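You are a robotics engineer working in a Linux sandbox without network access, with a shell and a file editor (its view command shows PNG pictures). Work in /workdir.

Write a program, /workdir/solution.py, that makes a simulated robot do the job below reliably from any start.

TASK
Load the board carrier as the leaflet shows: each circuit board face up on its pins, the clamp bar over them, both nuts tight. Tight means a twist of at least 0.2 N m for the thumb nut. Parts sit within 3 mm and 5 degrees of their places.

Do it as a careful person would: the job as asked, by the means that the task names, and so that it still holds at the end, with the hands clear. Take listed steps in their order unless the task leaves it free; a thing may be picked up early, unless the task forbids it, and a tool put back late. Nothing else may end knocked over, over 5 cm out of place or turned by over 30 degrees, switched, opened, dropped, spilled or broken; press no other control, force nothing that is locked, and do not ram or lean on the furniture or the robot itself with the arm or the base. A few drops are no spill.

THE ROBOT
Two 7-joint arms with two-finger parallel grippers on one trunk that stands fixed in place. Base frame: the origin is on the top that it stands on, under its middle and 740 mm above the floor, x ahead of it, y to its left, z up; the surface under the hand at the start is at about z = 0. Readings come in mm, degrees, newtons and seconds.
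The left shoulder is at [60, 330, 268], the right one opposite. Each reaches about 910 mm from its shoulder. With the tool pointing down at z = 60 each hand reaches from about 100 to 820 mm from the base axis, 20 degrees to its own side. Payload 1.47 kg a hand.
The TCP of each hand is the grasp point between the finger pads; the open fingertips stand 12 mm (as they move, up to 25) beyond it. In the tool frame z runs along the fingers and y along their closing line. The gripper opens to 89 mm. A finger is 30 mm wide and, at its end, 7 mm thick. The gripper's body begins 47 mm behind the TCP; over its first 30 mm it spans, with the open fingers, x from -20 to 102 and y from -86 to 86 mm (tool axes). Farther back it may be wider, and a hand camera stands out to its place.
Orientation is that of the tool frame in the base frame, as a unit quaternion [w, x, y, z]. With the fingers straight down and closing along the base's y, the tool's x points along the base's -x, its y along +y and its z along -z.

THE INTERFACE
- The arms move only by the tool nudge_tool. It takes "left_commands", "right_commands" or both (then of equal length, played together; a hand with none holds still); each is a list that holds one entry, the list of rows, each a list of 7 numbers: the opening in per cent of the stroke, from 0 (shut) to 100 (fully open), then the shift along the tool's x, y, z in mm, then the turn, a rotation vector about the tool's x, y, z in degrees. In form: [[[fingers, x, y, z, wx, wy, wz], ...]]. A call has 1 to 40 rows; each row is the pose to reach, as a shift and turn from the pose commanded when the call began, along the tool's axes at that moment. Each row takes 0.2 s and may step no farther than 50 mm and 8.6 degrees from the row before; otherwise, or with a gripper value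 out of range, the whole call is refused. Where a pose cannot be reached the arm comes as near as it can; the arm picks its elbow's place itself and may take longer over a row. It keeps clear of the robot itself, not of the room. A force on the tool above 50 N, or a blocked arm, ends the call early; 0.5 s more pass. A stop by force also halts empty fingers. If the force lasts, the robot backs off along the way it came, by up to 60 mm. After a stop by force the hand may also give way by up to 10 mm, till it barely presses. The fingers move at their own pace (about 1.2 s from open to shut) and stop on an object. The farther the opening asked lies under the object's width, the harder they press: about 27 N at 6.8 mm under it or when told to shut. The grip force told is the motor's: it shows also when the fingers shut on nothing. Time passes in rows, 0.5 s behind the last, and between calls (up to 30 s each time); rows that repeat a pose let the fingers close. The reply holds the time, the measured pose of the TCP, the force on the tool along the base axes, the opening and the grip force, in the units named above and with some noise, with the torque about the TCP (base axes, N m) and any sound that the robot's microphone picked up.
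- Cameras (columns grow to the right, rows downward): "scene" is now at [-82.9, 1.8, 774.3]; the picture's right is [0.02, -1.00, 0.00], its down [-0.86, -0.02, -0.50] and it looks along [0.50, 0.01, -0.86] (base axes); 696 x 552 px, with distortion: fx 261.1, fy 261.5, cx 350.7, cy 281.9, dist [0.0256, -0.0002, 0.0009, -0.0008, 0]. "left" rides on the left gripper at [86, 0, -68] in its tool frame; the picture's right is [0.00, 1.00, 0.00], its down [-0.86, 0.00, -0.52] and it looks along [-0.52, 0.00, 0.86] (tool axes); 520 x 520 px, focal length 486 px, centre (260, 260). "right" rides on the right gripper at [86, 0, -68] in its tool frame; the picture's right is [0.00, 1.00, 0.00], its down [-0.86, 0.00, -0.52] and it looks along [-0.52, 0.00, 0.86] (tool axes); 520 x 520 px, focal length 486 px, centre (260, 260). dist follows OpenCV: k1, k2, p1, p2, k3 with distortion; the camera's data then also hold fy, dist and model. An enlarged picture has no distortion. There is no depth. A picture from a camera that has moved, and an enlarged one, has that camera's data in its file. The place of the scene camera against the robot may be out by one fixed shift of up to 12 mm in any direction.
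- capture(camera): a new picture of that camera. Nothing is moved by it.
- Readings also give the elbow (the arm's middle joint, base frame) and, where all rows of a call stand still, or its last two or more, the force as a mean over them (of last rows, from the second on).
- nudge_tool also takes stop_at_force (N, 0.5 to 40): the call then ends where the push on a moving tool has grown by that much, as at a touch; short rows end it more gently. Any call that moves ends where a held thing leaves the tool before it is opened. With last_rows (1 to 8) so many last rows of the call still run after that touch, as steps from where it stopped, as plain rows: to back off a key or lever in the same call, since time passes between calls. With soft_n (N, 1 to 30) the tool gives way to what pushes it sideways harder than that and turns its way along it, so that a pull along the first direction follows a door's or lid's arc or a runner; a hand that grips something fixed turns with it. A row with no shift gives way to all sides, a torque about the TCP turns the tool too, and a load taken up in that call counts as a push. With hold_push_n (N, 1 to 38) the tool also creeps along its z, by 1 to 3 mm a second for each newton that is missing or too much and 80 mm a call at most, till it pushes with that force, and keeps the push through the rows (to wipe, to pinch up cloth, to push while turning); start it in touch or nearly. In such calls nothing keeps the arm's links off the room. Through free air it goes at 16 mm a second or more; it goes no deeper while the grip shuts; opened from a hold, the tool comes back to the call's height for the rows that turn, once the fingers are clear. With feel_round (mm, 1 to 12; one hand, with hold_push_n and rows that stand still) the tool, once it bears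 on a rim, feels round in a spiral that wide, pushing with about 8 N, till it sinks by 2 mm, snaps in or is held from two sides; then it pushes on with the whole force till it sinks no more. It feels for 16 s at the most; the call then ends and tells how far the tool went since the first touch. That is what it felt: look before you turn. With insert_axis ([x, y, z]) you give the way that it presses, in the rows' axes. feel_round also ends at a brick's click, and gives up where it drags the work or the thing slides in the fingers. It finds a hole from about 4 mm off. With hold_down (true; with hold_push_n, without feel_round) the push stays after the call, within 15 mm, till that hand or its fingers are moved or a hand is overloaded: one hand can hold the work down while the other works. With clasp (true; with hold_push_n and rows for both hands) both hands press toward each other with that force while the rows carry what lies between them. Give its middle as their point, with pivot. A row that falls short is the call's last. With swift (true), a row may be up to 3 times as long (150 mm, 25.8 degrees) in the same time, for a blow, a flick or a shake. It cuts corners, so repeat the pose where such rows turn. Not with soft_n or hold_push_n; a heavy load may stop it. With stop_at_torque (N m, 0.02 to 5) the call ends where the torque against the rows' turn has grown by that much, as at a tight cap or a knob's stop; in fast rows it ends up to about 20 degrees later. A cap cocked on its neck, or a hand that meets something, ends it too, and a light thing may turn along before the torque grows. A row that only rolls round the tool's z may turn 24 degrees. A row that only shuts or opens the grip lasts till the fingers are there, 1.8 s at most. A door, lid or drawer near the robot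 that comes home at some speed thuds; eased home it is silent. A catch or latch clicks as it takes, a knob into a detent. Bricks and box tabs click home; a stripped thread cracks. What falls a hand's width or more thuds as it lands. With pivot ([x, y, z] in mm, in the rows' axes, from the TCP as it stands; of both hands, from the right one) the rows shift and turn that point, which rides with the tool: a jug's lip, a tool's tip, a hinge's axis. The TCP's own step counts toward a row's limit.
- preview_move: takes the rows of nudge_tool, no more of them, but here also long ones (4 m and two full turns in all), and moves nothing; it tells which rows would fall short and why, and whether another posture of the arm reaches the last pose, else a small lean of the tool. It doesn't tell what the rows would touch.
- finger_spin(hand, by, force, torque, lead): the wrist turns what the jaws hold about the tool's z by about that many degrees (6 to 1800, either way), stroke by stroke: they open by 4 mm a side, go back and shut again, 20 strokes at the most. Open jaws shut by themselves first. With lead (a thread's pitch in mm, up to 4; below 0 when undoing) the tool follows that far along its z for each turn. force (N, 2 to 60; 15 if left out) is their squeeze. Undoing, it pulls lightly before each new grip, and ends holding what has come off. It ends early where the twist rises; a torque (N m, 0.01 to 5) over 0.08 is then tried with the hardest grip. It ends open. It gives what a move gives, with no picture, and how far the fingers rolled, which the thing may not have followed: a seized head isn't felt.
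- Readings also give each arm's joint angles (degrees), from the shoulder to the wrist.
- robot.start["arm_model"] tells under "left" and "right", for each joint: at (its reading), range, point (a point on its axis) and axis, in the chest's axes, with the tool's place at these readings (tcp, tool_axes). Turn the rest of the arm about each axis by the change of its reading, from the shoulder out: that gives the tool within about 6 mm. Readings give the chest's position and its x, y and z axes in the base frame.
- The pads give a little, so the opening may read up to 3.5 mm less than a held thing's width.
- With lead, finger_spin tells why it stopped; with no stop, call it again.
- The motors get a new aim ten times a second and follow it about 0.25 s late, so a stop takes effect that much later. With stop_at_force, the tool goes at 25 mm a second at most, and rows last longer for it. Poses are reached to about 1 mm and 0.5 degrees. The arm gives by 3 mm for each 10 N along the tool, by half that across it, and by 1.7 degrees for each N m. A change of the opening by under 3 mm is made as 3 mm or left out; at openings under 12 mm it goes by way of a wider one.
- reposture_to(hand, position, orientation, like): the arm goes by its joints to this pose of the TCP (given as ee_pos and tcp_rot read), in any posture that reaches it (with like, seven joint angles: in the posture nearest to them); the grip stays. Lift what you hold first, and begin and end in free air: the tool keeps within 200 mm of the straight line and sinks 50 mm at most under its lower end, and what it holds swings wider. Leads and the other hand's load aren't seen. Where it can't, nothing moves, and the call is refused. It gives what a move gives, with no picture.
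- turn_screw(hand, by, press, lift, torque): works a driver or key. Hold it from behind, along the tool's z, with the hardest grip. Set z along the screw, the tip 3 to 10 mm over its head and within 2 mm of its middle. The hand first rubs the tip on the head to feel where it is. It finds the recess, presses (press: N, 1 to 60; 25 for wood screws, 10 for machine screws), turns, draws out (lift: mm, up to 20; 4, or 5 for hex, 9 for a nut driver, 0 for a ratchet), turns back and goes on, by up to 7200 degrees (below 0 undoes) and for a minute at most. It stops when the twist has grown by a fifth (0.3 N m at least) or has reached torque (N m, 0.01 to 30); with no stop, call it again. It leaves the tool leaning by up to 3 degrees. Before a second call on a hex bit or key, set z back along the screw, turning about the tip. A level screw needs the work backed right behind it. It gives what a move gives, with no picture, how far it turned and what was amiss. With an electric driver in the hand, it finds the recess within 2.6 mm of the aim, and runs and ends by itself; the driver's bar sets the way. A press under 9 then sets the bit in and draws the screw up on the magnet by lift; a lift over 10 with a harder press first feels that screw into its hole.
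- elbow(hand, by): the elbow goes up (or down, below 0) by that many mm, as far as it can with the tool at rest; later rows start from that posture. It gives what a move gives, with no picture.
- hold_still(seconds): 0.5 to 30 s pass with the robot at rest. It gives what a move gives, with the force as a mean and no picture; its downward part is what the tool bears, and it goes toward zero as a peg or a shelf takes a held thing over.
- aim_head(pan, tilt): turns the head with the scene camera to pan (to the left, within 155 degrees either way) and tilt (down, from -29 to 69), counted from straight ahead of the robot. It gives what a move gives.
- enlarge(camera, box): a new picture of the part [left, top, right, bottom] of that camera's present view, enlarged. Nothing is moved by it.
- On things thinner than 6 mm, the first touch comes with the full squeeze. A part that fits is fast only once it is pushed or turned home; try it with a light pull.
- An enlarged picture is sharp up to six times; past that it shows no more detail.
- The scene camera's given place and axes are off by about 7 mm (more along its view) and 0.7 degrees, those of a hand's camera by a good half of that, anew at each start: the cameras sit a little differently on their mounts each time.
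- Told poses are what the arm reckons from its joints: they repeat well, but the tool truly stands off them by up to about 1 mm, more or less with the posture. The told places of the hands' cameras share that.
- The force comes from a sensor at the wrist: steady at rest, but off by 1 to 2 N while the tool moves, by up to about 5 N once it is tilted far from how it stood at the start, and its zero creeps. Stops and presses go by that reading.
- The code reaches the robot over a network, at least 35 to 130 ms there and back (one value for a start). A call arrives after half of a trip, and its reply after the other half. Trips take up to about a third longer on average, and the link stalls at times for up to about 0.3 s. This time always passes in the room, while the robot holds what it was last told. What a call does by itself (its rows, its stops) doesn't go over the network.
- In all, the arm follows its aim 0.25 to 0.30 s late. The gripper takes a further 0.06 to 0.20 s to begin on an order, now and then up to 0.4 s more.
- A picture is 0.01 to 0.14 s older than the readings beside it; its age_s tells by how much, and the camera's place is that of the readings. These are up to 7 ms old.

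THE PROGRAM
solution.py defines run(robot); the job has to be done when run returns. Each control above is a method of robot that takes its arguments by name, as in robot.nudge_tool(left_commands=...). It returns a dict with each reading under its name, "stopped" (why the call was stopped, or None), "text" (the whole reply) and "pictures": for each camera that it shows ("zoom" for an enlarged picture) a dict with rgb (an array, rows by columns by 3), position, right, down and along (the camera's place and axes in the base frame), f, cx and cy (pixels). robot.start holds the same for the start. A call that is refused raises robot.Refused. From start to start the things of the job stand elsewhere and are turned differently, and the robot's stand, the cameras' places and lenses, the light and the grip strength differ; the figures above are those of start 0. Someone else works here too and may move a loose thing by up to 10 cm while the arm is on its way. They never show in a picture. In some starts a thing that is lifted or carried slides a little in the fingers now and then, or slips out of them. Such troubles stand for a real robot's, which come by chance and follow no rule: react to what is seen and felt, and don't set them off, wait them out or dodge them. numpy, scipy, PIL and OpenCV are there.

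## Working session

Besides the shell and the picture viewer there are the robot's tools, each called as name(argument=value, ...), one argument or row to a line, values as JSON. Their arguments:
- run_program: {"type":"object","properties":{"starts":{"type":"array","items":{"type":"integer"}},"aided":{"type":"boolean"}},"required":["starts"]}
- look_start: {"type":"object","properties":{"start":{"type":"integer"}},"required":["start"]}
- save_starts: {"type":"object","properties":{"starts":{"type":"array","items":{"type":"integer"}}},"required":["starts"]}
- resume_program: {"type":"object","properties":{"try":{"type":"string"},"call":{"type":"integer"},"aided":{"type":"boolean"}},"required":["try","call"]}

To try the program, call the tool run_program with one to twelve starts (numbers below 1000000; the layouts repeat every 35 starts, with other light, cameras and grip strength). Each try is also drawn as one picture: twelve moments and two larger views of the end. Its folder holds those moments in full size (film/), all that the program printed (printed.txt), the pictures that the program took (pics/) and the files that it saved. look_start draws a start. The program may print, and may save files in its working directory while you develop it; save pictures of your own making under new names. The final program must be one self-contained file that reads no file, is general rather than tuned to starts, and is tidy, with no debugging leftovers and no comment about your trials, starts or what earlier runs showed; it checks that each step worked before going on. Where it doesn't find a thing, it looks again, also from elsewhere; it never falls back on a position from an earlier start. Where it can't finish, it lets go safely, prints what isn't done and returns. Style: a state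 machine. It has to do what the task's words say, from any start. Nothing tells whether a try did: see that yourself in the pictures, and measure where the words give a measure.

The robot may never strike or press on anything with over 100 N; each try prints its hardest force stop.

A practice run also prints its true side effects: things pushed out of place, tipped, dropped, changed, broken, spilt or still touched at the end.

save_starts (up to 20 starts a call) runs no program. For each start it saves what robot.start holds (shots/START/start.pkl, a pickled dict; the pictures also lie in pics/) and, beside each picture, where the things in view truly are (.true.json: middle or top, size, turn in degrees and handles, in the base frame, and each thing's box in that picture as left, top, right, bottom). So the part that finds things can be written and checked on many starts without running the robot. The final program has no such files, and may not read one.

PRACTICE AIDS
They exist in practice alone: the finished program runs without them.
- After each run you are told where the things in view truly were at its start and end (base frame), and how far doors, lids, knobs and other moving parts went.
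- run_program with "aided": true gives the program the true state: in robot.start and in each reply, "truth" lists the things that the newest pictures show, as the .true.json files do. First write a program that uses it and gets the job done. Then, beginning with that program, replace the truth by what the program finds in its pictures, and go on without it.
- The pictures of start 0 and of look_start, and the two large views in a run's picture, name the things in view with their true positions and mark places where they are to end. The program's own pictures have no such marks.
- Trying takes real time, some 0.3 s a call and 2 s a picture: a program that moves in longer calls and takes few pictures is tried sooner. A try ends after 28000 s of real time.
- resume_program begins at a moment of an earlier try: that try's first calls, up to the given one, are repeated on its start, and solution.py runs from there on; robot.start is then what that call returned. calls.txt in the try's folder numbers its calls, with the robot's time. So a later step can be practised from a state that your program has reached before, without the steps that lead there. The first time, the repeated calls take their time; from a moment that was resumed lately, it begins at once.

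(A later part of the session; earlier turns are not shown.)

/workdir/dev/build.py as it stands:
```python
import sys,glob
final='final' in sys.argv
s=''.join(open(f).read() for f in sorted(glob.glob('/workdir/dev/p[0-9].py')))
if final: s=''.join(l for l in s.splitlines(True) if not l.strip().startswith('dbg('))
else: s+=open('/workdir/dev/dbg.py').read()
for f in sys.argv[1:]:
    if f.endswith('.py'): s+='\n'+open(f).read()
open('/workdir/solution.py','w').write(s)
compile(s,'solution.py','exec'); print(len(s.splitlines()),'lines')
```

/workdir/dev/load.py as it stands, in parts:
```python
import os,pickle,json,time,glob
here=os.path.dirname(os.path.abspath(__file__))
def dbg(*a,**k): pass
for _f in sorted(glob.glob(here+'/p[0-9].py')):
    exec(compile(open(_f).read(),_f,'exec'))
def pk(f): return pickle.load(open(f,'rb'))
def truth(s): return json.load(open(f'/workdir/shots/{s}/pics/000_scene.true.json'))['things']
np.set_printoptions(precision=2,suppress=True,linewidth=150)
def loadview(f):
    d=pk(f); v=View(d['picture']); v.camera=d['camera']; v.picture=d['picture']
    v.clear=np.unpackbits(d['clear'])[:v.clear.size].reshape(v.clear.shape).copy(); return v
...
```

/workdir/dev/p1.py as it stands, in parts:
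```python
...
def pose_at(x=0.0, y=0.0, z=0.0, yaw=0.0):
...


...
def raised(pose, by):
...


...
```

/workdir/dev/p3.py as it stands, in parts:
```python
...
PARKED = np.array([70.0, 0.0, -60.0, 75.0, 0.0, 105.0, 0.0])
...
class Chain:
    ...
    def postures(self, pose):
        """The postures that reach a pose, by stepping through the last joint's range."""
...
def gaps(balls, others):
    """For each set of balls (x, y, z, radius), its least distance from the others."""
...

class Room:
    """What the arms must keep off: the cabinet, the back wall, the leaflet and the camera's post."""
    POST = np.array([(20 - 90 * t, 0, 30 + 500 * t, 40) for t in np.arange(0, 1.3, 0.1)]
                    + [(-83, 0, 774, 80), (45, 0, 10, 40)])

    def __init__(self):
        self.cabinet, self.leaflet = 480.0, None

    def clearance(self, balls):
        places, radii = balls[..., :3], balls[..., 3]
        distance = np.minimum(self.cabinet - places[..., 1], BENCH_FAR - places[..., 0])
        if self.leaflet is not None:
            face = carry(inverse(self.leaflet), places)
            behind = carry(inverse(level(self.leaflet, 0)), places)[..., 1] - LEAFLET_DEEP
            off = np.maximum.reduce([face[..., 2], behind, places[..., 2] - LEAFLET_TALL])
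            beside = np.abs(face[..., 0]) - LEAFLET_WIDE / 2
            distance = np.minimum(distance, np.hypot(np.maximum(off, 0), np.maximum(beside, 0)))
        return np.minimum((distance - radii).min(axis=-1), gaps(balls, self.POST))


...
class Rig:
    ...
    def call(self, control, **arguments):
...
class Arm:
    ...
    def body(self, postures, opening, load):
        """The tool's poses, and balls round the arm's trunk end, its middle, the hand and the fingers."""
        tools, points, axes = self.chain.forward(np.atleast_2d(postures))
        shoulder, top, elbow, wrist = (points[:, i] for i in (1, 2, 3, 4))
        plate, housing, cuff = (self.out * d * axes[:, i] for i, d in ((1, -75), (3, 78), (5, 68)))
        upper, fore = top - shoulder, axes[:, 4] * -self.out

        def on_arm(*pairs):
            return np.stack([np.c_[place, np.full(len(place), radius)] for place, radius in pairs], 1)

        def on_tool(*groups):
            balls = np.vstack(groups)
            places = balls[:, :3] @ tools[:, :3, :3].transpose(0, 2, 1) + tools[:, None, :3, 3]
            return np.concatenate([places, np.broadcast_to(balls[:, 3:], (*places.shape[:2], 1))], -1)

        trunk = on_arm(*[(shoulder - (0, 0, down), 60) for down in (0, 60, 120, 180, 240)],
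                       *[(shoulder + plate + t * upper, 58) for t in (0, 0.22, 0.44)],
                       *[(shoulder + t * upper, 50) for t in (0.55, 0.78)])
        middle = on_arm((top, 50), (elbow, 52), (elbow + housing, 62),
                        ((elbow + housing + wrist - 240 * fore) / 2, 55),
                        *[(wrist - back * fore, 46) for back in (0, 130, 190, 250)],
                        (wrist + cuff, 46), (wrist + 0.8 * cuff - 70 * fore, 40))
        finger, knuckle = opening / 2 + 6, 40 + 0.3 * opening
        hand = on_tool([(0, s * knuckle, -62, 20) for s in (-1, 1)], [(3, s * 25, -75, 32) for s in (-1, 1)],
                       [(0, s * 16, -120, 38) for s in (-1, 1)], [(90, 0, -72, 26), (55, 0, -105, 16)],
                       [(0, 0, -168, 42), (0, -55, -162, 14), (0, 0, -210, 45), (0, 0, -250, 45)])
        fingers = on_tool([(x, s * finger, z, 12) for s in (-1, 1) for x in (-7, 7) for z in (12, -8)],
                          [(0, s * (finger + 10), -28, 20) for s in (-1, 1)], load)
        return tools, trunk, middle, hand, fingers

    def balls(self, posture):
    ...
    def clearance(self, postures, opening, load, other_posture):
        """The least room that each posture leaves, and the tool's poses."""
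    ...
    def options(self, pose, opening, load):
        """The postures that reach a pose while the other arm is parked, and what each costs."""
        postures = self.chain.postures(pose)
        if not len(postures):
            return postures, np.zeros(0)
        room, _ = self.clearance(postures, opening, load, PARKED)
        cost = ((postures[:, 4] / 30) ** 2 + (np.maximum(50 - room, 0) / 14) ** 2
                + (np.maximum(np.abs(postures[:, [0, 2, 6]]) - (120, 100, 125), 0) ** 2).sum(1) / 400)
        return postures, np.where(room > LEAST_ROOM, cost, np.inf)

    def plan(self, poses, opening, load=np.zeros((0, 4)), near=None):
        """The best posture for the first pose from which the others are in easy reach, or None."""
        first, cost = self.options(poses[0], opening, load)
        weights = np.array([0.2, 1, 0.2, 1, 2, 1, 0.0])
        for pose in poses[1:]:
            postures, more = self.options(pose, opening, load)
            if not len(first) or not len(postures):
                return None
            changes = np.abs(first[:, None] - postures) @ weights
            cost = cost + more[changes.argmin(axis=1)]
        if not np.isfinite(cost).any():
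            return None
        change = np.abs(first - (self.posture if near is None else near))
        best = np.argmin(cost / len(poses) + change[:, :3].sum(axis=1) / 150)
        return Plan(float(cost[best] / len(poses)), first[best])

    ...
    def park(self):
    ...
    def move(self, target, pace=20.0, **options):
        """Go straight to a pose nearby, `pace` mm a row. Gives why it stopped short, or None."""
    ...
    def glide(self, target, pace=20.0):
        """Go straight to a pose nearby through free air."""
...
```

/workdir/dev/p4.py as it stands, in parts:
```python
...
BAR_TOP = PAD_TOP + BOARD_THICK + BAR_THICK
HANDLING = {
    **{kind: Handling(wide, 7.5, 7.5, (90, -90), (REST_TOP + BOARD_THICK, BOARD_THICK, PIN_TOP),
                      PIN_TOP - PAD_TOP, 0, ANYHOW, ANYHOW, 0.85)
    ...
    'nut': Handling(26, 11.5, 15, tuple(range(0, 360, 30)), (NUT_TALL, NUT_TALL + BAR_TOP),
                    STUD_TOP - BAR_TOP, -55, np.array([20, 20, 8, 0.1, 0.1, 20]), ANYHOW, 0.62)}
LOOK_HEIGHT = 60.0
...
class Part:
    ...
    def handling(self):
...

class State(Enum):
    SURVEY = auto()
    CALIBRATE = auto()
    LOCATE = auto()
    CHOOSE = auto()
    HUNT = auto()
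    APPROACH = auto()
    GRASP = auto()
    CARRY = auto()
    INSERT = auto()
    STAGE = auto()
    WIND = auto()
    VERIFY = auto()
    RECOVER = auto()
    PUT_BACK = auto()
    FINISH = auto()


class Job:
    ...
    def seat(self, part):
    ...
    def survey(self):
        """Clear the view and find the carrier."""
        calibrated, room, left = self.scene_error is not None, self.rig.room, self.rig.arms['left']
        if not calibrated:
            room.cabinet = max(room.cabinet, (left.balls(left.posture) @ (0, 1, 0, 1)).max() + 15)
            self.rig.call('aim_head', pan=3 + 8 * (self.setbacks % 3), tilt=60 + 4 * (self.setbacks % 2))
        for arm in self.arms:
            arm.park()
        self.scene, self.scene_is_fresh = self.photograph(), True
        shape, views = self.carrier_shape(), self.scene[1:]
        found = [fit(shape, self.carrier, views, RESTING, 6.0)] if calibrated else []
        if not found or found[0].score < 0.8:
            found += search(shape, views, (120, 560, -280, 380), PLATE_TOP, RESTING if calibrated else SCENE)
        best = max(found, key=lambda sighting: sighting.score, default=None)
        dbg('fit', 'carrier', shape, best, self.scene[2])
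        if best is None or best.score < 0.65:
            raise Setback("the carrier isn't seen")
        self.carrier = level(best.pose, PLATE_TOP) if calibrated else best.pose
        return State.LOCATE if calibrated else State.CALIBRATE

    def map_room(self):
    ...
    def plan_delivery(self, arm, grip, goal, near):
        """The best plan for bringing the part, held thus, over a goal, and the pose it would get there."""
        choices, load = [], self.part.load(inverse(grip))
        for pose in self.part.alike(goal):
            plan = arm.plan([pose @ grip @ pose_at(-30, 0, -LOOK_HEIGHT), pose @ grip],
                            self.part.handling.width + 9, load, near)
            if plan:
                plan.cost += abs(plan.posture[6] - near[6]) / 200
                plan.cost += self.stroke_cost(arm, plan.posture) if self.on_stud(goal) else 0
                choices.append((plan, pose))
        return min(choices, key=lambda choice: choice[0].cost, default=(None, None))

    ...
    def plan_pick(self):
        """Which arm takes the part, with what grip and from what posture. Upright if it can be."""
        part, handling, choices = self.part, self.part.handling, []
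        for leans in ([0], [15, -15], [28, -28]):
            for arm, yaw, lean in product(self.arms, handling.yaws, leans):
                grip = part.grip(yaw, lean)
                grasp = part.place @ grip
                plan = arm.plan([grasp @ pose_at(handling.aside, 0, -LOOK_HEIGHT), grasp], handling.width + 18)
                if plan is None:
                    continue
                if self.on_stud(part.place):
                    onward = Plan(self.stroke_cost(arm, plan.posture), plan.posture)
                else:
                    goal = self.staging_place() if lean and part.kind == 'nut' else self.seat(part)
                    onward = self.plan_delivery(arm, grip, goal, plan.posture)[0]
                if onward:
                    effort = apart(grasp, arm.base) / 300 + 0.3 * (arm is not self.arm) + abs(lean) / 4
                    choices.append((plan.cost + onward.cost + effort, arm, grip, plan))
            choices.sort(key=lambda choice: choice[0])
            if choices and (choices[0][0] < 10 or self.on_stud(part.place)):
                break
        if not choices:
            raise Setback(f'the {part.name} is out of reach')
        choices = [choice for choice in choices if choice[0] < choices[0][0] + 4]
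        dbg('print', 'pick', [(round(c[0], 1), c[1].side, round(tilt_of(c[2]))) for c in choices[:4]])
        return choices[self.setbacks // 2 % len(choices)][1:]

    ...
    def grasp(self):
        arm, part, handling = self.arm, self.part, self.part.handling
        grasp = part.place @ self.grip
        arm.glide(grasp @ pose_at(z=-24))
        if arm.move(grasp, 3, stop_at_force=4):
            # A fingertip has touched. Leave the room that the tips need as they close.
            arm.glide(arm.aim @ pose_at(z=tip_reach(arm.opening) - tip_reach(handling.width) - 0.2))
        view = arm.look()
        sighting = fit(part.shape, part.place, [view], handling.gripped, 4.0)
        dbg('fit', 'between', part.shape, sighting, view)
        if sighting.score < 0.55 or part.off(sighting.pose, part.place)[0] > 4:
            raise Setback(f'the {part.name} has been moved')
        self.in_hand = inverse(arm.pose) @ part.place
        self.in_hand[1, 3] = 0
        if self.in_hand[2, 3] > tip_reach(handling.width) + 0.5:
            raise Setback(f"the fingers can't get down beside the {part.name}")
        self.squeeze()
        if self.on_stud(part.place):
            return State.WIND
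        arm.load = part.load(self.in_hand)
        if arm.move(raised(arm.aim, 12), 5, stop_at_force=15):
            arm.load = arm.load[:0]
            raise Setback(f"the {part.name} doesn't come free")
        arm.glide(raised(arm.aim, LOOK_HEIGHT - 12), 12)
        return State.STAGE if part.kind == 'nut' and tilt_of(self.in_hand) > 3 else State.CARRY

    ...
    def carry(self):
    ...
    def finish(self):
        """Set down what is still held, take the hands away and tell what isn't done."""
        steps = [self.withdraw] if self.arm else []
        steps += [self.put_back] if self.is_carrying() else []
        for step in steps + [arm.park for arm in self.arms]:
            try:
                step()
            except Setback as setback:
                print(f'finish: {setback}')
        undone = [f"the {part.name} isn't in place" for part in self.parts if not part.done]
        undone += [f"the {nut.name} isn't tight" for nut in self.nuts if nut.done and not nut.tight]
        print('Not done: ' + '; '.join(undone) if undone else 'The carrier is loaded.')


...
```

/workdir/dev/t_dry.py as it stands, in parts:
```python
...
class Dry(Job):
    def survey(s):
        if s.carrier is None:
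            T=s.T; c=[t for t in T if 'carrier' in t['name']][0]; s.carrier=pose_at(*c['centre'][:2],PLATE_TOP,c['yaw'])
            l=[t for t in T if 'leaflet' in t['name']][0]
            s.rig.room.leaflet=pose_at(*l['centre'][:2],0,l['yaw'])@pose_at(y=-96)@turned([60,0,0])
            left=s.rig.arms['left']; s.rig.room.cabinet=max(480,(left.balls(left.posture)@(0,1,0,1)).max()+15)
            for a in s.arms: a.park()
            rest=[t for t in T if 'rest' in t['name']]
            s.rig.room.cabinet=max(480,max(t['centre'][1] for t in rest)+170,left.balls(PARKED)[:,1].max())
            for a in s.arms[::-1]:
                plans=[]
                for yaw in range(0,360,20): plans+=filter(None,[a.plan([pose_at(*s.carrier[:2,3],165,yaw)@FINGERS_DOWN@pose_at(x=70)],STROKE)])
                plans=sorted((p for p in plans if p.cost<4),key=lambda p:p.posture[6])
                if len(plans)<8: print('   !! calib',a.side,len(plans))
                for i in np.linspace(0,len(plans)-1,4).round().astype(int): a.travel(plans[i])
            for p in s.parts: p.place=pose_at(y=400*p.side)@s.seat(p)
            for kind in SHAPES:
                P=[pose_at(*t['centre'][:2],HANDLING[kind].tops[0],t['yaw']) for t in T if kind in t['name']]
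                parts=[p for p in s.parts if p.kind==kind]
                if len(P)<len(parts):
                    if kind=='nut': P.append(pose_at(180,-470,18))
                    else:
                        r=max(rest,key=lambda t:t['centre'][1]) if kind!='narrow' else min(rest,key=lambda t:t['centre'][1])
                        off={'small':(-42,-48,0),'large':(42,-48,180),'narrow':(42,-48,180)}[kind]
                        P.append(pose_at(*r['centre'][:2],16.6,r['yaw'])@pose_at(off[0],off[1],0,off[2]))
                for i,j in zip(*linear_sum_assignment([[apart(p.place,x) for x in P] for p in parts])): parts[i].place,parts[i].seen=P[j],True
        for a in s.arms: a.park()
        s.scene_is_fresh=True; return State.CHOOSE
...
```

```bash
cd /workdir; python - <<'E'
p=open('dev/p3.py').read()
old=p[p.index('class Room:'):p.index('    def clearance(self, balls)')]
new='''class Room:
    """What the arms must keep off: the cabinet, the back wall, the leaflet and the head's post."""
    POST = np.array([(0, 0, 20, 54), (0, 0, 60, 45), (-40, 0, 100, 30), (-80, 0, 105, 35), (-110, 0, 774, 100)]
                    + [(x, y, 97, 12) for x in (10, 28, 45, 62) for y in (-15, 15)]
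                    + [(22 - z / 4, 0, z, 26) for z in range(125, 700, 40)], float)

    def __init__(self):
        self.cabinet, self.leaflet, self.pan = 480.0, None, 3.0

    def post(self, pan):
        """Balls round the post, which turns with the head."""
        return np.c_[carry(pose_at(yaw=pan), self.POST[:, :3]), self.POST[:, 3]]

'''
p=p.replace(old,new).replace("gaps(balls, self.POST)","gaps(balls, self.post(self.pan))")
p=p.replace("[(0, s * (finger + 10), -28, 20) for s in (-1, 1)]","[(0, s * (finger + 3), -28, 19) for s in (-1, 1)]")
old=p[p.index("        cost = ((postures[:, 4] / 30)"):p.index("        return postures, np.where(room")]
new='''        beyond = np.maximum(np.abs(postures[:, [0, 2, 3, 6]]) - (120, 100, 162, 125), 0) / (20, 20, 4, 20)
        cost = (postures[:, 4] / 30) ** 2 + (np.maximum(50 - room, 0) / 14) ** 2 + (beyond ** 2).sum(axis=1)
'''
p=p.replace(old,new)
p=p.replace("cost = cost + more[changes.argmin(axis=1)]","cost = cost + more[changes.argmin(axis=1)] + (np.maximum(changes.min(axis=1) - 40, 0) / 10) ** 2")
open('dev/p3.py','w').write(p)

p=open('dev/p4.py').read()
p=p.replace("STUD_TOP - BAR_TOP, -55,","STUD_TOP - BAR_TOP, 0,")
p=p.replace("""            plan = arm.plan([pose @ grip @ pose_at(-30, 0, -LOOK_HEIGHT), pose @ grip],
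                            self.part.handling.width + 9, load, near)""","""            plan = arm.plan(visit(pose @ grip, -30), self.part.handling.width + 9, load, near)""")
p=p.replace("plan = arm.plan([grasp @ pose_at(handling.aside, 0, -LOOK_HEIGHT), grasp], handling.width + 18)","plan = arm.plan(visit(grasp, handling.aside), handling.width + 18)")
p=p.replace('''class State(Enum):''','''def visit(pose, aside):
    """The tool's poses for work at a pose: where it looks from, the pose itself, and its way out."""
    return [pose @ pose_at(aside, 0, -LOOK_HEIGHT), pose, pose @ pose_at(z=-LOOK_HEIGHT)]


class State(Enum):''')
p=p.replace("""        if arm.move(raised(arm.aim, 12), 5, stop_at_force=15):""","""        if arm.move(raised(arm.aim, 12), 5, stop_at_force=15):""")
p=p.replace("arm.glide(raised(arm.aim, LOOK_HEIGHT - 12), 12)","arm.glide(arm.aim @ pose_at(z=12 - LOOK_HEIGHT), 12)")
p=p.replace("self.rig.call('aim_head', pan=3 + 8 * (self.setbacks % 3), tilt=60 + 4 * (self.setbacks % 2))\n        for arm in self.arms:\n            arm.park()\n",
 "for arm in self.arms:\n            arm.park()\n        if not calibrated:\n            self.rig.call('aim_head', pan=room.pan, tilt=60 + 4 * (self.setbacks % 3))\n".replace("for arm in self.arms:","XXX",1))
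p=p.replace("            XXX\n","        for arm in self.arms:\n")
p=p.replace("""        return State.LOCATE if calibrated else State.CALIBRATE
""","""        if calibrated:
            return State.LOCATE
        return State.SURVEY if self.turn_post_away() else State.CALIBRATE

    def turn_post_away(self):
        \"\"\"Choose another pan if the post's bracket would be in the way of turning a nut.\"\"\"
        room = self.rig.room
        studs = np.array([(*self.seat(nut)[:2, 3], 97, 0) for nut in self.nuts])
        pan = next((pan for pan in (room.pan, 20, -20, 35, -35) if gaps(studs, room.post(pan)) > 54), room.pan)
        changed, room.pan = pan != room.pan, pan
        return changed
""")
open('dev/p4.py','w').write(p)
p=open('dev/t_dry.py').read()
p=p.replace("            rest=[t for","            s.turn_post_away(); s.note.append('pan%d'%s.rig.room.pan)\n            rest=[t for")
p=p.replace("max(480,max(t['centre'][1] for t in rest)+170,left.balls(PARKED)[:,1].max())","max(485,max(t['centre'][1] for t in rest)+200)")
open('dev/t_dry.py','w').write(p)
E
sed -n '/def survey/,/def map_room/p' dev/p4.py
(OMP_NUM_THREADS=1 timeout 550 python dev/t_dry.py $(seq 0 17) > /tmp/d1.txt 2>&1 &) ; OMP_NUM_THREADS=1 timeout 550 python dev/t_dry.py $(seq 18 34) > /tmp/d2.txt 2>&1; sleep 25; cat /tmp/d1.txt /tmp/d2.txt | uniq | cut -c1-230 | sed 's/The carrier is loaded.//'
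```

```text
    def survey(self):
        """Clear the view and find the carrier."""
        calibrated, room, left = self.scene_error is not None, self.rig.room, self.rig.arms['left']
        if not calibrated:
            room.cabinet = max(room.cabinet, (left.balls(left.posture) @ (0, 1, 0, 1)).max() + 15)
        for arm in self.arms:
            arm.park()
        if not calibrated:
            self.rig.call('aim_head', pan=room.pan, tilt=60 + 4 * (self.setbacks % 3))
        self.scene, self.scene_is_fresh = self.photograph(), True
        shape, views = self.carrier_shape(), self.scene[1:]
        found = [fit(shape, self.carrier, views, RESTING, 6.0)] if calibrated else []
        if not found or found[0].score < 0.8:
            found += search(shape, views, (120, 560, -280, 380), PLATE_TOP, RESTING if calibrated else SCENE)
        best = max(found, key=lambda sighting: sighting.score, default=None)
        dbg('fit', 'carrier', shape, best, self.scene[2])
        if best is None or best.score < 0.65:
            raise Setback("the carrier isn't seen")
        self.carrier = level(best.pose, PLATE_TOP) if calibrated else best.pose
        if calibrated:
            return State.LOCATE
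        return State.SURVEY if self.turn_post_away() else State.CALIBRATE

    def turn_post_away(self):
        """Choose another pan if the post's bracket would be in the way of turning a nut."""
        room = self.rig.room
        studs = np.array([(*self.seat(nut)[:2, 3], 97, 0) for nut in self.nuts])
        pan = next((pan for pan in (room.pan, 20, -20, 35, -35) if gaps(studs, room.post(pan)) > 54), room.pan)
        changed, room.pan = pan != room.pan, pan
        return changed

    def map_room(self):
== 0 
    pan3 L1.9 R1.5 R2.3 L2.0 R1.8 R1.6 R2.1 R1.4 R1.9 L-0.4 arc 285/310 R1.3 arc 285/305 R-1.1 arc 280/305 R-1.7 arc 280/305 | room 24 go 49 cab 485 11s
== 1 
    pan3 L2.2 L3.2 R3.5 R3.1 L3.3 L4.1 R3.3 R7.0 R1.8 R0.6 arc 275/305 R-0.1 arc 285/305 L-0.5 arc 265/305 L-1.4 arc 265/305 | room 34 go 47 cab 493 11s
== 2 
    pan3 R2.7 L7.3 R2.6 R2.1 L3.5 R10.3/lean28 R2.1 R6.4 R4.7 L4.6 arc 265/305 R-0.8 arc 265/305 L-0.9 arc 265/305 R-1.1 arc 280/305 | room 11 go 61 cab 485 8s
== 3 
    pan3 L2.1 L2.3 L1.6 L1.8 L3.0 L6.8 L1.6 R5.9/lean15 R1.8 R-0.3 arc 260/305 R1.9 arc 280/305 R-1.0 arc 265/310 L-0.6 arc 275/310 | room 21 go 47 cab 485 11s
== 4    !! jump 73.10988094075627 [100.03   5.06 -56.6  151.12   9.52  26.4   38.  ] [ 70.4   -8.66 -28.96 149.26  -6.72  38.52  50.  ]

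    pan3 L5.7 R1.6 L2.2 L1.7 R1.5 L7.1/lean15 L5.3 L1.9 L2.8 L5.4 arc 265/305 R-0.4 arc 275/305 R-0.3 arc 265/310 R-1.3 arc 280/305 | room 32 go 50 cab 703 11s
== 5 
    pan3 L4.7 L3.7 L7.5 L14.3/lean28 R2.4 R2.7 L2.6 R2.2 L2.7 L-1.0 arc 280/305 R8.6/lean15 STAGE R-1.1 arc 285/305 R-1.6 arc 270/305 R-0.8 arc 285/310 | room 20 go 48 cab 574 12s
== 6 
    pan3 L1.8 L2.6 L3.5 R3.5 R2.9 L3.2 R3.1 R3.4 R4.0 R5.5 arc 285/305 R6.1 arc 250/305 R-1.2 arc 285/310 R-0.7 arc 240/305 | room 14 go 46 cab 532 7s
== 7    !! jump 73.8448744616506 [ 47.25 -10.46   2.34 152.24   0.69  38.22 -68.  ] [-32.17  -0.62  86.28 151.55   1.28  28.51 -64.  ]

    pan3 L1.7 L2.8 L9.0 R8.1/lean15 L3.0 L3.0 R3.2 R3.9 R3.4 R-1.0 arc 285/310 L6.3/lean15 STAGE R-0.7 arc 60/110 R-1.0 arc 260/305 R0.3 arc 135/175 | room 7 go 54 cab 560 15s
== 8 
    pan3 L5.3 L2.0 L11.0/lean28 R2.7 R3.2 L2.6 R2.5 L2.6 L3.3 L-1.0 arc 270/305 R-0.3 arc 270/305 L-1.1 arc 265/305 R-1.4 arc 275/310 | room 19 go 55 cab 556 13s
== 9 
    pan35 L2.2 R2.8 R4.2 L2.0 R3.0 R3.0 R2.9 R13.6/lean15 L4.7 L-0.4 arc 280/305 R3.1 arc 180/205 R-1.3 arc 290/305 L1.3 arc 80/145 | room 6 go 50 cab 485 12s
== 10 
    pan3 L11.9/lean15 R2.2 L4.4 L1.7 R1.9 L2.9 L6.4/lean15 L2.2 L5.1 R-0.1 arc 280/305 R-1.1 arc 280/305 R-1.1 arc 275/305 L-1.0 arc 265/310 | room 13 go 46 cab 663 12s
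== 11 
    pan3 L1.8 R1.7 L5.6 L1.4 R2.1 R1.5 R2.3 R1.7 L3.6 L6.9/lean15 STAGE R-0.8 arc 275/310 L3.9 arc 275/310 R-0.4 arc 270/305 R-1.5 arc 290/305 | room 19 go 47 cab 553 11s
== 12    !! jump 72.7760208152558 [106.67   4.77 -57.76 150.89   8.95  26.85  40.  ] [ 77.82  -8.94 -30.78 148.92  -7.26  39.    52.  ]

    pan3 L1.8 R1.5 L3.8 L2.1 R1.8 L2.6 R2.7 R1.3 L2.3 L-0.4 arc 275/310 R1.6 arc 265/305 L-1.3 arc 275/310 R-1.0 arc 285/305 | room 18 go 49 cab 541 8s
== 13    !! jump 70.35224992427861 [ 60.95 -11.55  -5.45 153.27  -1.77  38.24  58.  ] [132.66  -0.87 -81.25 151.66  -1.81  28.48  54.  ]
   !! jump 75.85105152605817 [113.22   4.66 -60.08 151.74   9.15  26.23  46.  ] [ 79.66  -9.25 -28.53 149.85  -7.09  38.51  58.  ]
   !! jump 70.45472194886474 [-61.02  -2.58 106.86 146.58   4.57  32.75 -44.  ] [ 13.18  -9.23  32.17 143.59   7.    44.46 -46.  ]

    pan3 L1.8 R1.9 L1.6 L1.7 R2.3 R1.4 L1.6 R2.2 L2.7 R0.2 arc 270/305 R0.7 arc 290/305 L-1.0 arc 275/310 L-1.1 arc 270/305 | room 29 go 47 cab 593 10s
== 14 
    pan3 L1.6 L2.3 L6.0/lean15 L1.5 R3.0 L2.7 R2.6 R2.5 L4.3 L-1.0 arc 265/305 L2.0 arc 275/310 L-1.6 arc 265/305 R-1.2 arc 285/305 | room 16 go 47 cab 533 8s
== 15 
    pan3 L6.8 L3.0 R3.4 R2.9 L3.5 R5.8 R3.1 R1.7 L2.4 R5.9/lean15 STAGE L-1.1 arc 280/305 R1.4 arc 265/310 L-0.8 arc 280/305 L-1.5 arc 275/305 | room 27 go 53 cab 500 18s
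== 16 
    pan3 R9.8 L3.4 R6.2 R3.0 R2.3 R5.6 R2.9 R2.3 L4.3 R5.3 arc 275/305 L9.6/lean15 STAGE R-1.2 arc 265/305 L-0.7 arc 280/305 L-0.9 arc 265/305 | room 16 go 60 cab 487 13s
== 17 
    pan3 R2.7 L2.5 R4.6 R2.2 R1.6 L2.8 R2.3 R4.7 R5.1 L0.0 arc 270/305 R2.9 arc 280/305 L-1.0 arc 265/305 L-0.9 arc 280/305 | room 8 go 58 cab 492 8s
== 18    !! jump 70.168768982085 [-76.84 -19.37 104.29 162.67 -30.37 -16.58  54.  ] [ -5.3  -17.09  33.97 168.23 -32.19  -0.61  52.  ]

    pan3 L2.0 R2.2 L8.5 L9.0 L2.8 L2.8 L14.2/lean28 R2.3 R4.3 R-0.9 arc 270/305 R0.1 arc 260/305 R-1.4 arc 275/305 L-1.3 arc 280/305 | room 34 go 48 cab 629 14s
== 19 
    pan3 L5.2 L2.1 R2.7 R2.3 R1.4 L2.6 R2.4 R1.4 L2.7 L1.0 arc 275/310 R9.9 arc 270/305 R-1.0 arc 275/310 R-1.6 arc 270/305 | room 32 go 55 cab 494 10s
== 20 
    pan3 R2.6 L2.7 R7.1 R2.2 L3.1 R10.8/lean28 R2.4 R5.5 R2.7 L-0.4 arc 275/305 R-1.0 arc 270/305 L-1.1 arc 270/305 R-1.3 arc 265/305 | room 20 go 59 cab 485 10s
== 21 
    pan3 L3.1 L3.5 R3.4 R2.9 L3.5 R7.3/lean15 R2.7 R1.6 R2.2 R5.2/lean15 STAGE L-0.2 arc 210/305 L-0.5 arc 270/305 L-0.8 arc 275/305 L-1.4 arc 270/305 | room 32 go 56 cab 485 14s
== 22 
    pan3 L2.3 L2.8 R3.2 L6.3 L3.0 R10.6/lean15 R2.6 R5.2 R3.4 R-1.1 arc 260/305 L8.2 arc 275/310 R-1.1 arc 285/310 R0.4 arc 95/260 | room 9 go 54 cab 485 10s
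== 23 
    pan3 L1.7 L2.0 L6.3/lean15 L1.7 R1.6 L4.0 R2.7 L2.4 L3.6 L1.4 arc 280/305 L-0.9 arc 270/305 L-0.3 arc 280/305 L-1.2 arc 270/305 | room 16 go 49 cab 604 11s
== 24 
    pan3 R6.2 L3.3 R4.6 R3.0 R2.3 L3.6 R3.3 R3.2 L2.1 L0.1 arc 280/305 L-0.2 arc 270/305 L-1.0 arc 285/310 L-0.9 arc 270/305 | room 30 go 49 cab 487 11s
== 25 
    pan3 L1.9 L2.9 R2.6 L2.3 L2.4 R9.1/lean15 R2.6 R5.1 R3.7 L-0.3 arc 275/310 R-0.1 arc 260/305 R-1.3 arc 280/305 R-1.6 arc 265/305 | room 19 go 47 cab 485 10s
== 26 
    pan3 L1.8 L2.5 R2.9 L1.6 R2.0 L3.0 R2.4 R14.1/lean15 R3.2 L-0.9 arc 270/305 R8.5/lean15 STAGE R2.5 arc 25/70 R-1.2 arc 275/310 L-0.2 arc 85/170 | room 6 go 54 cab 485 14s
== 27 
    pan3 L6.1 R1.8 L5.3 L1.8 R3.5 L2.9 L8.6 R2.1 L5.1 L2.0 arc 280/305 R-0.3 arc 280/305 L-0.8 arc 175/200 L-1.2 arc 275/305 | room 6 go 47 cab 598 11s
== 28 
    pan3 L1.6 L2.3 L9.7 L1.4 L2.3 L2.5 R2.6 L2.7 L2.4 L-1.3 arc 270/305 L-1.1 arc 280/305 L-1.6 arc 270/305 R-1.0 arc 265/305 | room 32 go 45 cab 533 12s
== 29 
    pan3 L2.2 L5.6 R3.7 R3.0 R7.7 R6.8/lean15 R3.0 R1.6 R2.0 L1.5 arc 215/310 R1.6 arc 275/305 L-0.8 arc 275/305 R-0.9 arc 280/305 | room 16 go 51 cab 490 9s
== 30 
    pan3 L2.4 L2.0 L9.3 R2.9 R3.0 L6.4 R2.9 L2.6 L2.1 L-1.3 arc 270/305 R2.9 arc 265/310 L-1.3 arc 275/310 L-1.1 arc 270/305 | room 22 go 48 cab 574 8s
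== 31 
    pan3 L7.0 L1.9 L9.3 R2.8 R1.2 L6.0 R8.2/lean15 L2.7 L3.8 R-0.1 arc 285/305 R-0.9 arc 270/305 R-0.8 arc 285/305 R-1.7 arc 275/305 | room 18 go 51 cab 586 12s
== 32 
    pan3 L1.8 L2.2 R2.8 L1.6 R2.2 L4.2 R4.5 R3.0 R4.8 R8.4/lean15 STAGE R-1.3 arc 270/305 L-0.7 arc 270/305 R-0.7 arc 275/305 L-0.9 arc 270/305 | room 12 go 55 cab 512 16s
== 33    !! jump 70.75446996770793 [  62.65   -6.07    1.57  147.25    0.27   38.82 -110.  ] [ 142.03    0.47  -73.26  150.81    0.9    29.06 -106.  ]
   !! jump 73.43961400408688 [ 128.31    4.82  -58.26  150.9     9.12   26.85 -112.  ] [  98.34   -8.9   -30.17  148.94   -7.09   38.98 -100.  ]

    pan3 L6.6/lean15 L3.5 R8.2 R3.0 R3.5 R1.7 R3.0 R1.9 R3.8 L-0.8 arc 280/305 L0.3 arc 265/305 L-0.9 arc 285/305 R-0.7 arc 260/305 | room 6 go 51 cab 494 11s
== 34 
    pan3 L3.3 L2.0 L5.6/lean15 L1.3 R1.8 R5.9/lean15 L6.4/lean15 R1.7 L3.0 L3.7 arc 285/310 R-0.9 arc 265/310 R-0.6 arc 280/305 R-1.5 arc 265/310 | room 28 go 43 cab 636 12s
```

```bash
cd /workdir; sed -i 's/Handling(wide, 7.5, 7.5,/Handling(wide, 7.5, 10,/' dev/p4.py; sed -i 's/(120, 100, 162, 125), 0) \/ (20, 20, 4, 20)/(120, 100, 164, 125), 0) \/ (20, 20, 5, 20)/' dev/p3.py; python dev/build.py
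```

```text
1516 lines
```

run_program(
  starts=[37],
)

```text
start 37: the program ran to its end; ended at 212 s after 134 calls; force stops 0; side effects: none; picture: runs/016_start37/film.png
truly, at the start (base frame, mm): board carrier middle [292.0, -9.0, 20.0], turned -92.0 degrees; narrow circuit board middle [332.0, 302.0, 16.0], turned -90.0 degrees; large circuit board middle [186.0, -331.0, 16.0], turned -59.0 degrees; small circuit board middle [236.0, 302.0, 16.0], turned -90.0 degrees; square circuit board middle [332.0, 218.0, 16.0], turned -90.0 degrees; square circuit board middle [269.0, -282.0, 16.0], turned 121.0 degrees; narrow circuit board middle [229.0, -403.0, 16.0], turned 121.0 degrees; large circuit board middle [236.0, 218.0, 16.0], turned 90.0 degrees; small circuit board middle [312.0, -354.0, 16.0], turned 121.0 degrees; clamp bar middle [472.0, -96.0, 6.0], turned 89.0 degrees; thumb nut middle [348.0, 413.0, 9.0], turned 153.0 degrees; thumb nut middle [441.0, -294.0, 9.0], turned 113.0 degrees; leaflet middle [615.0, -39.0, 133.0], turned -91.0 degrees; board rest middle [284.0, 260.0, 8.0], turned -90.0 degrees; board rest middle [249.0, -343.0, 8.0], turned -59.0 degrees
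truly, at the end (base frame, mm): board carrier middle [292.0, -9.0, 20.0], turned -92.0 degrees; narrow circuit board middle [340.0, 98.0, 22.0], turned -92.0 degrees; large circuit board middle [186.0, -331.0, 16.0], turned -59.0 degrees; small circuit board middle [236.0, 302.0, 16.0], turned -90.0 degrees; square circuit board middle [332.0, 218.0, 16.0], turned -90.0 degrees; square circuit board middle [269.0, -282.0, 16.0], turned 121.0 degrees; narrow circuit board middle [229.0, -403.0, 16.0], turned 121.0 degrees; large circuit board middle [236.0, 218.0, 16.0], turned 90.0 degrees; small circuit board middle [312.0, -354.0, 16.0], turned 121.0 degrees; clamp bar middle [472.0, -96.0, 6.0], turned 89.0 degrees; thumb nut middle [348.0, 413.0, 9.0], turned 153.0 degrees; thumb nut middle [441.0, -294.0, 9.0], turned 113.0 degrees
grasp: the left hand fell short: None
grasp: the left hand fell short: None
grasp: the left hand fell short: None
grasp: the left hand fell short: None
grasp: the left hand fell short: None
grasp: the left hand fell short: None
grasp: the left hand fell short: None
grasp: the left hand fell short: None
Not done: the large board on pad 2 isn't in place; the small board on pad 3 isn't in place; the square board on pad 4 isn't in place; the square board on pad 5 isn't in place; the narrow board on pad 6 isn't in place; the large board on pad 7 isn't in place; the small board on pad 8 isn't in place; the clamp bar isn't in place; the first nut isn't in place; the second nut isn't in place
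```

```bash
cd /workdir; sed -n 1,125p runs/016_start37/log.txt | cut -c1-230 | grep -v "^   move.*err" ; grep -n -B8 -A3 "fell short" runs/016_start37/log.txt | head -40 | cut -c1-220
```

```text
STATE SURVEY  t=0 call 0
   go left [493. 254. 478.] q [ 70.   0. -60.  75.   0. 105.   0.] dq 55.2 err [-0.69  0.31  0.15  0.1  -0.12 -0.24] 
   go right [ 493. -254.  478.] q [ 70.   0. -60.  75.   0. 105.   0.] dq 9.5 err [-0.06  0.16  0.18  0.1   0.11  0.35] 
   fit carrier v003_scene [287.44 -23.88  10.05] yaw -91.79 tilt 0.62 score 1.00 seen 1.00
STATE CALIBRATE  t=8 call 7
   room 520.0 [522.63 -52.23   0.    -0.    -0.   -91.3 ]
   go right [234. -69. 165.] q [ 103.  -36.  -44.  152.  -29.   60. -140.] dq 1.0 err [ 0.38  0.   -0.3   0.15 -0.07 -0.35] 
   go right [275.  45. 165.] q [ 97.  -3. -37. 131.  -2.  52. -38.] dq 5.2 err [ 0.32  0.1   0.21  0.01 -0.16 -0.14] 
   go right [357. -24. 165.] q [ 78.  -4. -32. 132.  -3.  52.  48.] dq 0.6 err [ 0.08  0.43  0.41 -0.23 -0.23 -0.01] 
   go right [252. -85. 165.] q [  3. -39.  47. 152.  31.  61. 146.] dq 0.2 err [-0.2  -0.32 -0.21 -0.06  0.1  -0.  ] 
   fit carrier v005_right [292.02  -9.03  11.  ] yaw -91.92 tilt 0.01 score 0.99 seen 0.98
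   mount right [ 2.51 -6.46  4.2   0.03 -0.   -0.06]
   go right [ 493. -254.  478.] q [ 70.   0. -60.  75.   0. 105.   0.] dq 10.3 err [-0.14  0.04  0.18 -0.11 -0.14  0.12] 
   go left [238.  36. 165.] q [  74.  -20.  -15.  148.   -6.   52. -156.] dq 1.9 err [-0.17 -0.23 -0.2  -0.03 -0.11  0.14] 
   go left [280. -78. 165.] q [ 55.   3.   6. 124.  -0.  53. -38.] dq 6.6 err [-0.    0.21  0.1  -0.02 -0.16 -0.02] 
   go left [362.  -9. 165.] q [ 61.   1. -13. 126.   0.  52.  48.] dq 6.7 err [-0.06 -0.38 -0.11 -0.23 -0.23 -0.22] 
   go left [257.  52. 165.] q [ -3. -35.  55. 146.  33.  60. 148.] dq 0.3 err [-0.27  0.09  0.7  -0.13  0.2   0.01] 
   fit carrier v009_left [292.2   -9.19  11.  ] yaw -91.72 tilt 0.02 score 1.00 seen 0.99
   mount left [ 1.62  1.79 -3.12  0.19 -0.13 -0.16]
   scene error [-5.87 -5.47  1.52 -0.   -0.56  0.24]
   room 540.0 [527.49 -37.08   0.    -0.    -0.   -91.3 ]
STATE LOCATE  t=46 call 32
   narrow [([230.0, -404.0, 121.0], 1.0, 1.0), ([332.0, 302.0, -90.0], 1.0, 1.0), ([304.0, -360.0, 121.0], 0.71, 1.0)]
   large [([236.0, 218.0, 90.0], 1.0, 1.0), ([187.0, -332.0, -59.0], 1.0, 1.0), ([226.0, -397.0, 121.0], 0.7, 1.0)]
   small [([313.0, -355.0, 121.0], 1.0, 1.0), ([236.0, 302.0, -90.0], 1.0, 1.0), ([240.0, -398.0, 121.0], 0.79, 1.0), ([221.0, -410.0, 120.0], 0.7, 1.0)]
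   square [([270.0, -282.0, 121.0], 1.0, 1.0), ([332.0, 218.0, -90.0], 1.0, 1.0), ([309.0, -348.0, 121.0], 0.7, 1.0)]
   bar [([474.0, -96.0, 89.0], 1.0, 1.0), ([474.0, -80.0, 89.0], 0.83, 1.0), ([474.0, -114.0, 89.0], 0.83, 1.0)]
   nut [([348.0, 413.0, 0.0], 1.0, 1.0), ([442.0, -294.0, 0.0], 0.98, 1.0)]
STATE CHOOSE  t=46 call 32
STATE APPROACH narrow board on pad 1 t=46 call 32
   pick [(np.float64(1.6), 'left', 0), (np.float64(2.6), 'right', 0), (np.float64(2.7), 'right', 0)]
   grip 52 -> 52.0 0.0 F [ 0.3  0.4 -0.2] 
   go left [332. 302.  94.] q [ -4. -27.  12. 166.   8.  40.   0.] dq 2.1 err [-0.19  0.2  -0.11 -0.09  0.06  0.21] 
   fit narrow v013_left [331.69 301.79  16.41] yaw -89.91 tilt 0.09 score 0.95 seen 1.00
STATE GRASP narrow board on pad 1 t=60 call 36
   fit between v014_left [331.25 302.35  16.81] yaw -89.84 tilt 0.59 score 0.87 seen 1.00
   grip 25 -> 34.1 20.7 F [0.2 0.6 0.4] 
STATE CARRY narrow board on pad 1 t=68 call 42
   go left [310.  99.  99.] q [ 31. -12.  12. 154.   4.  39.  38.] dq 0.8 err [-0.36  0.95  0.3   0.01 -0.    0.04] 
STATE INSERT narrow board on pad 1 t=71 call 44
   fit held v015_left [308.92  99.16  83.07] yaw -91.75 tilt 2.23 score 0.95 seen 0.78
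   slid [ 0.06 -0.36  0.76 -0.15 -2.22 -0.12]
   fit carrier v015_left [292.22  -9.47  11.28] yaw -91.71 tilt 0.12 score 0.93 seen 0.28
   height 0.2965964585199643
   grip 43 -> 42.8 0.0 F [ 0.3  0.4 -0.1] 
STATE VERIFY narrow board on pad 1 t=78 call 49
   fit carrier v016_left [292.13  -9.34  11.12] yaw -91.78 tilt 0.04 score 0.91 seen 0.26
   fit placed v016_left [339.18  98.1   22.74] yaw -91.70 tilt 0.44 score 1.00 seen 1.00
   placed 0.33233440227479566 0.44425176510792524 0.023403547076917164
STATE CHOOSE narrow board on pad 1 t=78 call 50
STATE APPROACH large board on pad 2 t=78 call 50
   pick [(np.float64(6.6), 'left', 0)]
   grip 68 -> 67.6 0.1 F [ 0.7  0.6 -0.2] 
   go left [ 187. -332.   92.] q [ 76.  49.   5.  67.  -5.  64. 112.] dq 0.2 err [-0.25 -0.31 -0.05  0.05  0.02 -0.02] 
   fit large v017_left [ 186.17 -331.36   17.31] yaw -59.36 tilt 0.17 score 0.91 seen 1.00
STATE GRASP large board on pad 2 t=83 call 54
grasp: the left hand fell short: None
STATE RECOVER large board on pad 2 t=84 call 55
STATE SURVEY large board on pad 2 t=85 call 56
   go left [493. 254. 478.] q [ 70.   0. -60.  75.   0. 105.   0.] dq 8.0 err [-0.48 -0.23  0.25  0.11 -0.01 -0.01] 
   fit carrier v020_scene [292.33  -9.27  10.78] yaw -91.73 tilt 0.03 score 1.00 seen 1.00
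STATE LOCATE large board on pad 2 t=88 call 61
   review narrow board on pad 1 1.0 1.0 (np.float64(0.31919496535005354), np.float64(0.03387790927625325))
   narrow [([230.0, -404.0, 121.0], 1.0, 1.0), ([343.0, 99.0, -92.0], 1.0, 1.0), ([304.0, -360.0, 121.0], 0.71, 1.0)]
   large [([236.0, 218.0, 90.0], 1.0, 1.0), ([187.0, -332.0, -59.0], 1.0, 1.0), ([226.0, -397.0, 121.0], 0.68, 1.0)]
   small [([313.0, -355.0, 121.0], 1.0, 1.0), ([236.0, 302.0, -90.0], 1.0, 1.0), ([240.0, -398.0, 121.0], 0.8, 1.0), ([320.0, 218.0, 180.0], 0.61, 1.0)]
   square [([270.0, -282.0, 121.0], 1.0, 1.0), ([332.0, 218.0, -90.0], 1.0, 1.0), ([309.0, -348.0, 120.0], 0.72, 1.0)]
   bar [([474.0, -96.0, 89.0], 1.0, 1.0), ([474.0, -114.0, 89.0], 0.83, 1.0), ([474.0, -79.0, 89.0], 0.83, 1.0)]
   nut [([442.0, -294.0, -0.0], 1.0, 1.0), ([348.0, 413.0, -0.0], 1.0, 1.0)]
STATE CHOOSE large board on pad 2 t=88 call 61
STATE APPROACH large board on pad 2 t=88 call 61
   pick [(np.float64(6.6), 'left', 0)]
   grip 68 -> 67.6 0.1 F [ 1.1  0.  -0.3] 
   go left [ 187. -332.   92.] q [ 79.  49.   0.  67.  -0.  64. 110.] dq 0.6 err [-0.76 -0.27 -0.02  0.3  -0.04 -0.15] 
   fit large v022_left [ 186.45 -331.28   17.75] yaw -59.39 tilt 0.23 score 0.91 seen 1.00
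STATE GRASP large board on pad 2 t=101 call 65
grasp: the left hand fell short: None
STATE RECOVER large board on pad 2 t=102 call 66
STATE SURVEY large board on pad 2 t=103 call 67
   go left [493. 254. 478.] q [ 70.   0. -60.  75.   0. 105.   0.] dq 6.5 err [-0.03 -0.01  0.05 -0.11  0.13 -0.12] 
   fit carrier v025_scene [292.34  -9.23  10.79] yaw -91.74 tilt 0.03 score 1.00 seen 1.00
STATE LOCATE large board on pad 2 t=106 call 72
   review narrow board on pad 1 1.0 1.0 (np.float64(0.3180274507275303), np.float64(0.03193427994093039))
   narrow [([230.0, -404.0, 121.0], 1.0, 1.0), ([343.0, 99.0, -92.0], 1.0, 1.0), ([304.0, -361.0, 121.0], 0.72, 1.0)]
   large [([236.0, 218.0, 90.0], 1.0, 1.0), ([187.0, -332.0, -59.0], 1.0, 1.0), ([226.0, -397.0, 121.0], 0.7, 1.0)]
   small [([313.0, -355.0, 121.0], 1.0, 1.0), ([236.0, 302.0, -90.0], 1.0, 1.0), ([240.0, -398.0, 121.0], 0.79, 1.0), ([320.0, 218.0, 179.0], 0.62, 1.0)]
   square [([270.0, -282.0, 121.0], 1.0, 1.0), ([332.0, 218.0, -90.0], 1.0, 1.0), ([309.0, -348.0, 121.0], 0.67, 1.0)]
   bar [([474.0, -96.0, 89.0], 1.0, 1.0), ([474.0, -114.0, 89.0], 0.83, 1.0), ([474.0, -80.0, 89.0], 0.83, 1.0)]
   nut [([442.0, -294.0, -0.0], 1.0, 1.0), ([348.0, 413.0, -0.0], 1.0, 1.0)]
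STATE CHOOSE large board on pad 2 t=106 call 72
STATE APPROACH large board on pad 2 t=106 call 72
   pick [(np.float64(6.6), 'left', 0)]
   grip 68 -> 67.6 0.1 F [ 0.6  0.1 -0.1] 
   go left [ 187. -332.   92.] q [ 79.  49.   0.  67.  -0.  64. 110.] dq 0.4 err [-0.29 -0.68  0.26  0.01  0.13 -0.14] 
   fit large v027_left [ 186.32 -331.23   17.54] yaw -59.37 tilt 0.10 score 0.91 seen 1.00
STATE GRASP large board on pad 2 t=118 call 76
grasp: the left hand fell short: None
STATE RECOVER large board on pad 2 t=119 call 77
STATE SURVEY large board on pad 2 t=120 call 78
68-STATE APPROACH large board on pad 2 t=78 call 50
69-   pick [(np.float64(6.6), 'left', 0)]
70-   grip 68 -> 67.6 0.1 F [ 0.7  0.6 -0.2] 
71-   go left [ 187. -332.   92.] q [ 76.  49.   5.  67.  -5.  64. 112.] dq 0.2 err [-0.25 -0.31 -0.05  0.05  0.02 -0.02] 
72-   move [ 187.3 -331.7   91.9] err [-0.27  0.04  0.15  0.05  0.02 -0.02] F [ 0.2  0.4 -0.5] o 67.6 
73-   fit large v017_left [ 186.17 -331.36   17.31] yaw -59.36 tilt 0.17 score 0.91 seen 1.00
74-STATE GRASP large board on pad 2 t=83 call 54
75-   move [ 186.2 -331.4   56.5] err [ 0.93 -0.14 28.59 -0.    0.   -0.1 ] F [ 0.8  0.3 -0.1] o 67.6 
76:grasp: the left hand fell short: None
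77-STATE RECOVER large board on pad 2 t=84 call 55
78-   move [ 187.1 -331.5  110. ] err [ 0.  -0.5  0.7  0.   0.  -0. ] F [0.5 0.8 0.3] o 67.6 
79-STATE SURVEY large board on pad 2 t=85 call 56
--
91-STATE APPROACH large board on pad 2 t=88 call 61
92-   pick [(np.float64(6.6), 'left', 0)]
93-   grip 68 -> 67.6 0.1 F [ 1.1  0.  -0.3] 
94-   go left [ 187. -332.   92.] q [ 79.  49.   0.  67.  -0.  64. 110.] dq 0.6 err [-0.76 -0.27 -0.02  0.3  -0.04 -0.15] 
95-   move [ 187.3 -331.7   91.9] err [-0.29  0.14  0.32  0.3  -0.04 -0.15] F [ 0.4  0.4 -0.3] o 67.6 
96-   fit large v022_left [ 186.45 -331.28   17.75] yaw -59.39 tilt 0.23 score 0.91 seen 1.00
97-STATE GRASP large board on pad 2 t=101 call 65
98-   move [ 186.4 -331.3   56.9] err [ 0.65 -0.52 28.25  0.36 -0.02 -0.25] F [0.5 0.  0.1] o 67.6 
99:grasp: the left hand fell short: None
100-STATE RECOVER large board on pad 2 t=102 call 66
101-   move [ 187.1 -331.8  110. ] err [ 0.1   0.8   0.   -0.11 -0.03  0.  ] F [ 0.6  0.  -0.5] o 67.6 
102-STATE SURVEY large board on pad 2 t=103 call 67
--
114-STATE APPROACH large board on pad 2 t=106 call 72
115-   pick [(np.float64(6.6), 'left', 0)]
116-   grip 68 -> 67.6 0.1 F [ 0.6  0.1 -0.1] 
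117-   go left [ 187. -332.   92.] q [ 79.  49.   0.  67.  -0.  64. 110.] dq 0.4 err [-0.29 -0.68  0.26  0.01  0.13 -0.14] 
118-   move [ 187.3 -331.7   91.9] err [-0.1   0.13 -0.36  0.01  0.13 -0.14] F [ 0.7  0.3 -0.2] o 67.6 
119-   fit large v027_left [ 186.32 -331.23   17.54] yaw -59.37 tilt 0.10 score 0.91 seen 1.00
120-STATE GRASP large board on pad 2 t=118 call 76
121-   move [ 186.3 -331.2   56.7] err [ 0.98 -0.67 28.86 -0.06  0.22 -0.22] F [ 0.1  0.6 -0.1] o 67.6 
122:grasp: the left hand fell short: None
123-STATE RECOVER large board on pad 2 t=119 call 77
124-   move [ 187.3 -331.9  110. ] err [ 0.1  0.3 -0.4 -0.   0.   0. ] F [ 0.5  0.1 -0.2] o 67.6 
125-STATE SURVEY large board on pad 2 t=120 call 78
--
137-STATE APPROACH large board on pad 2 t=123 call 83
```

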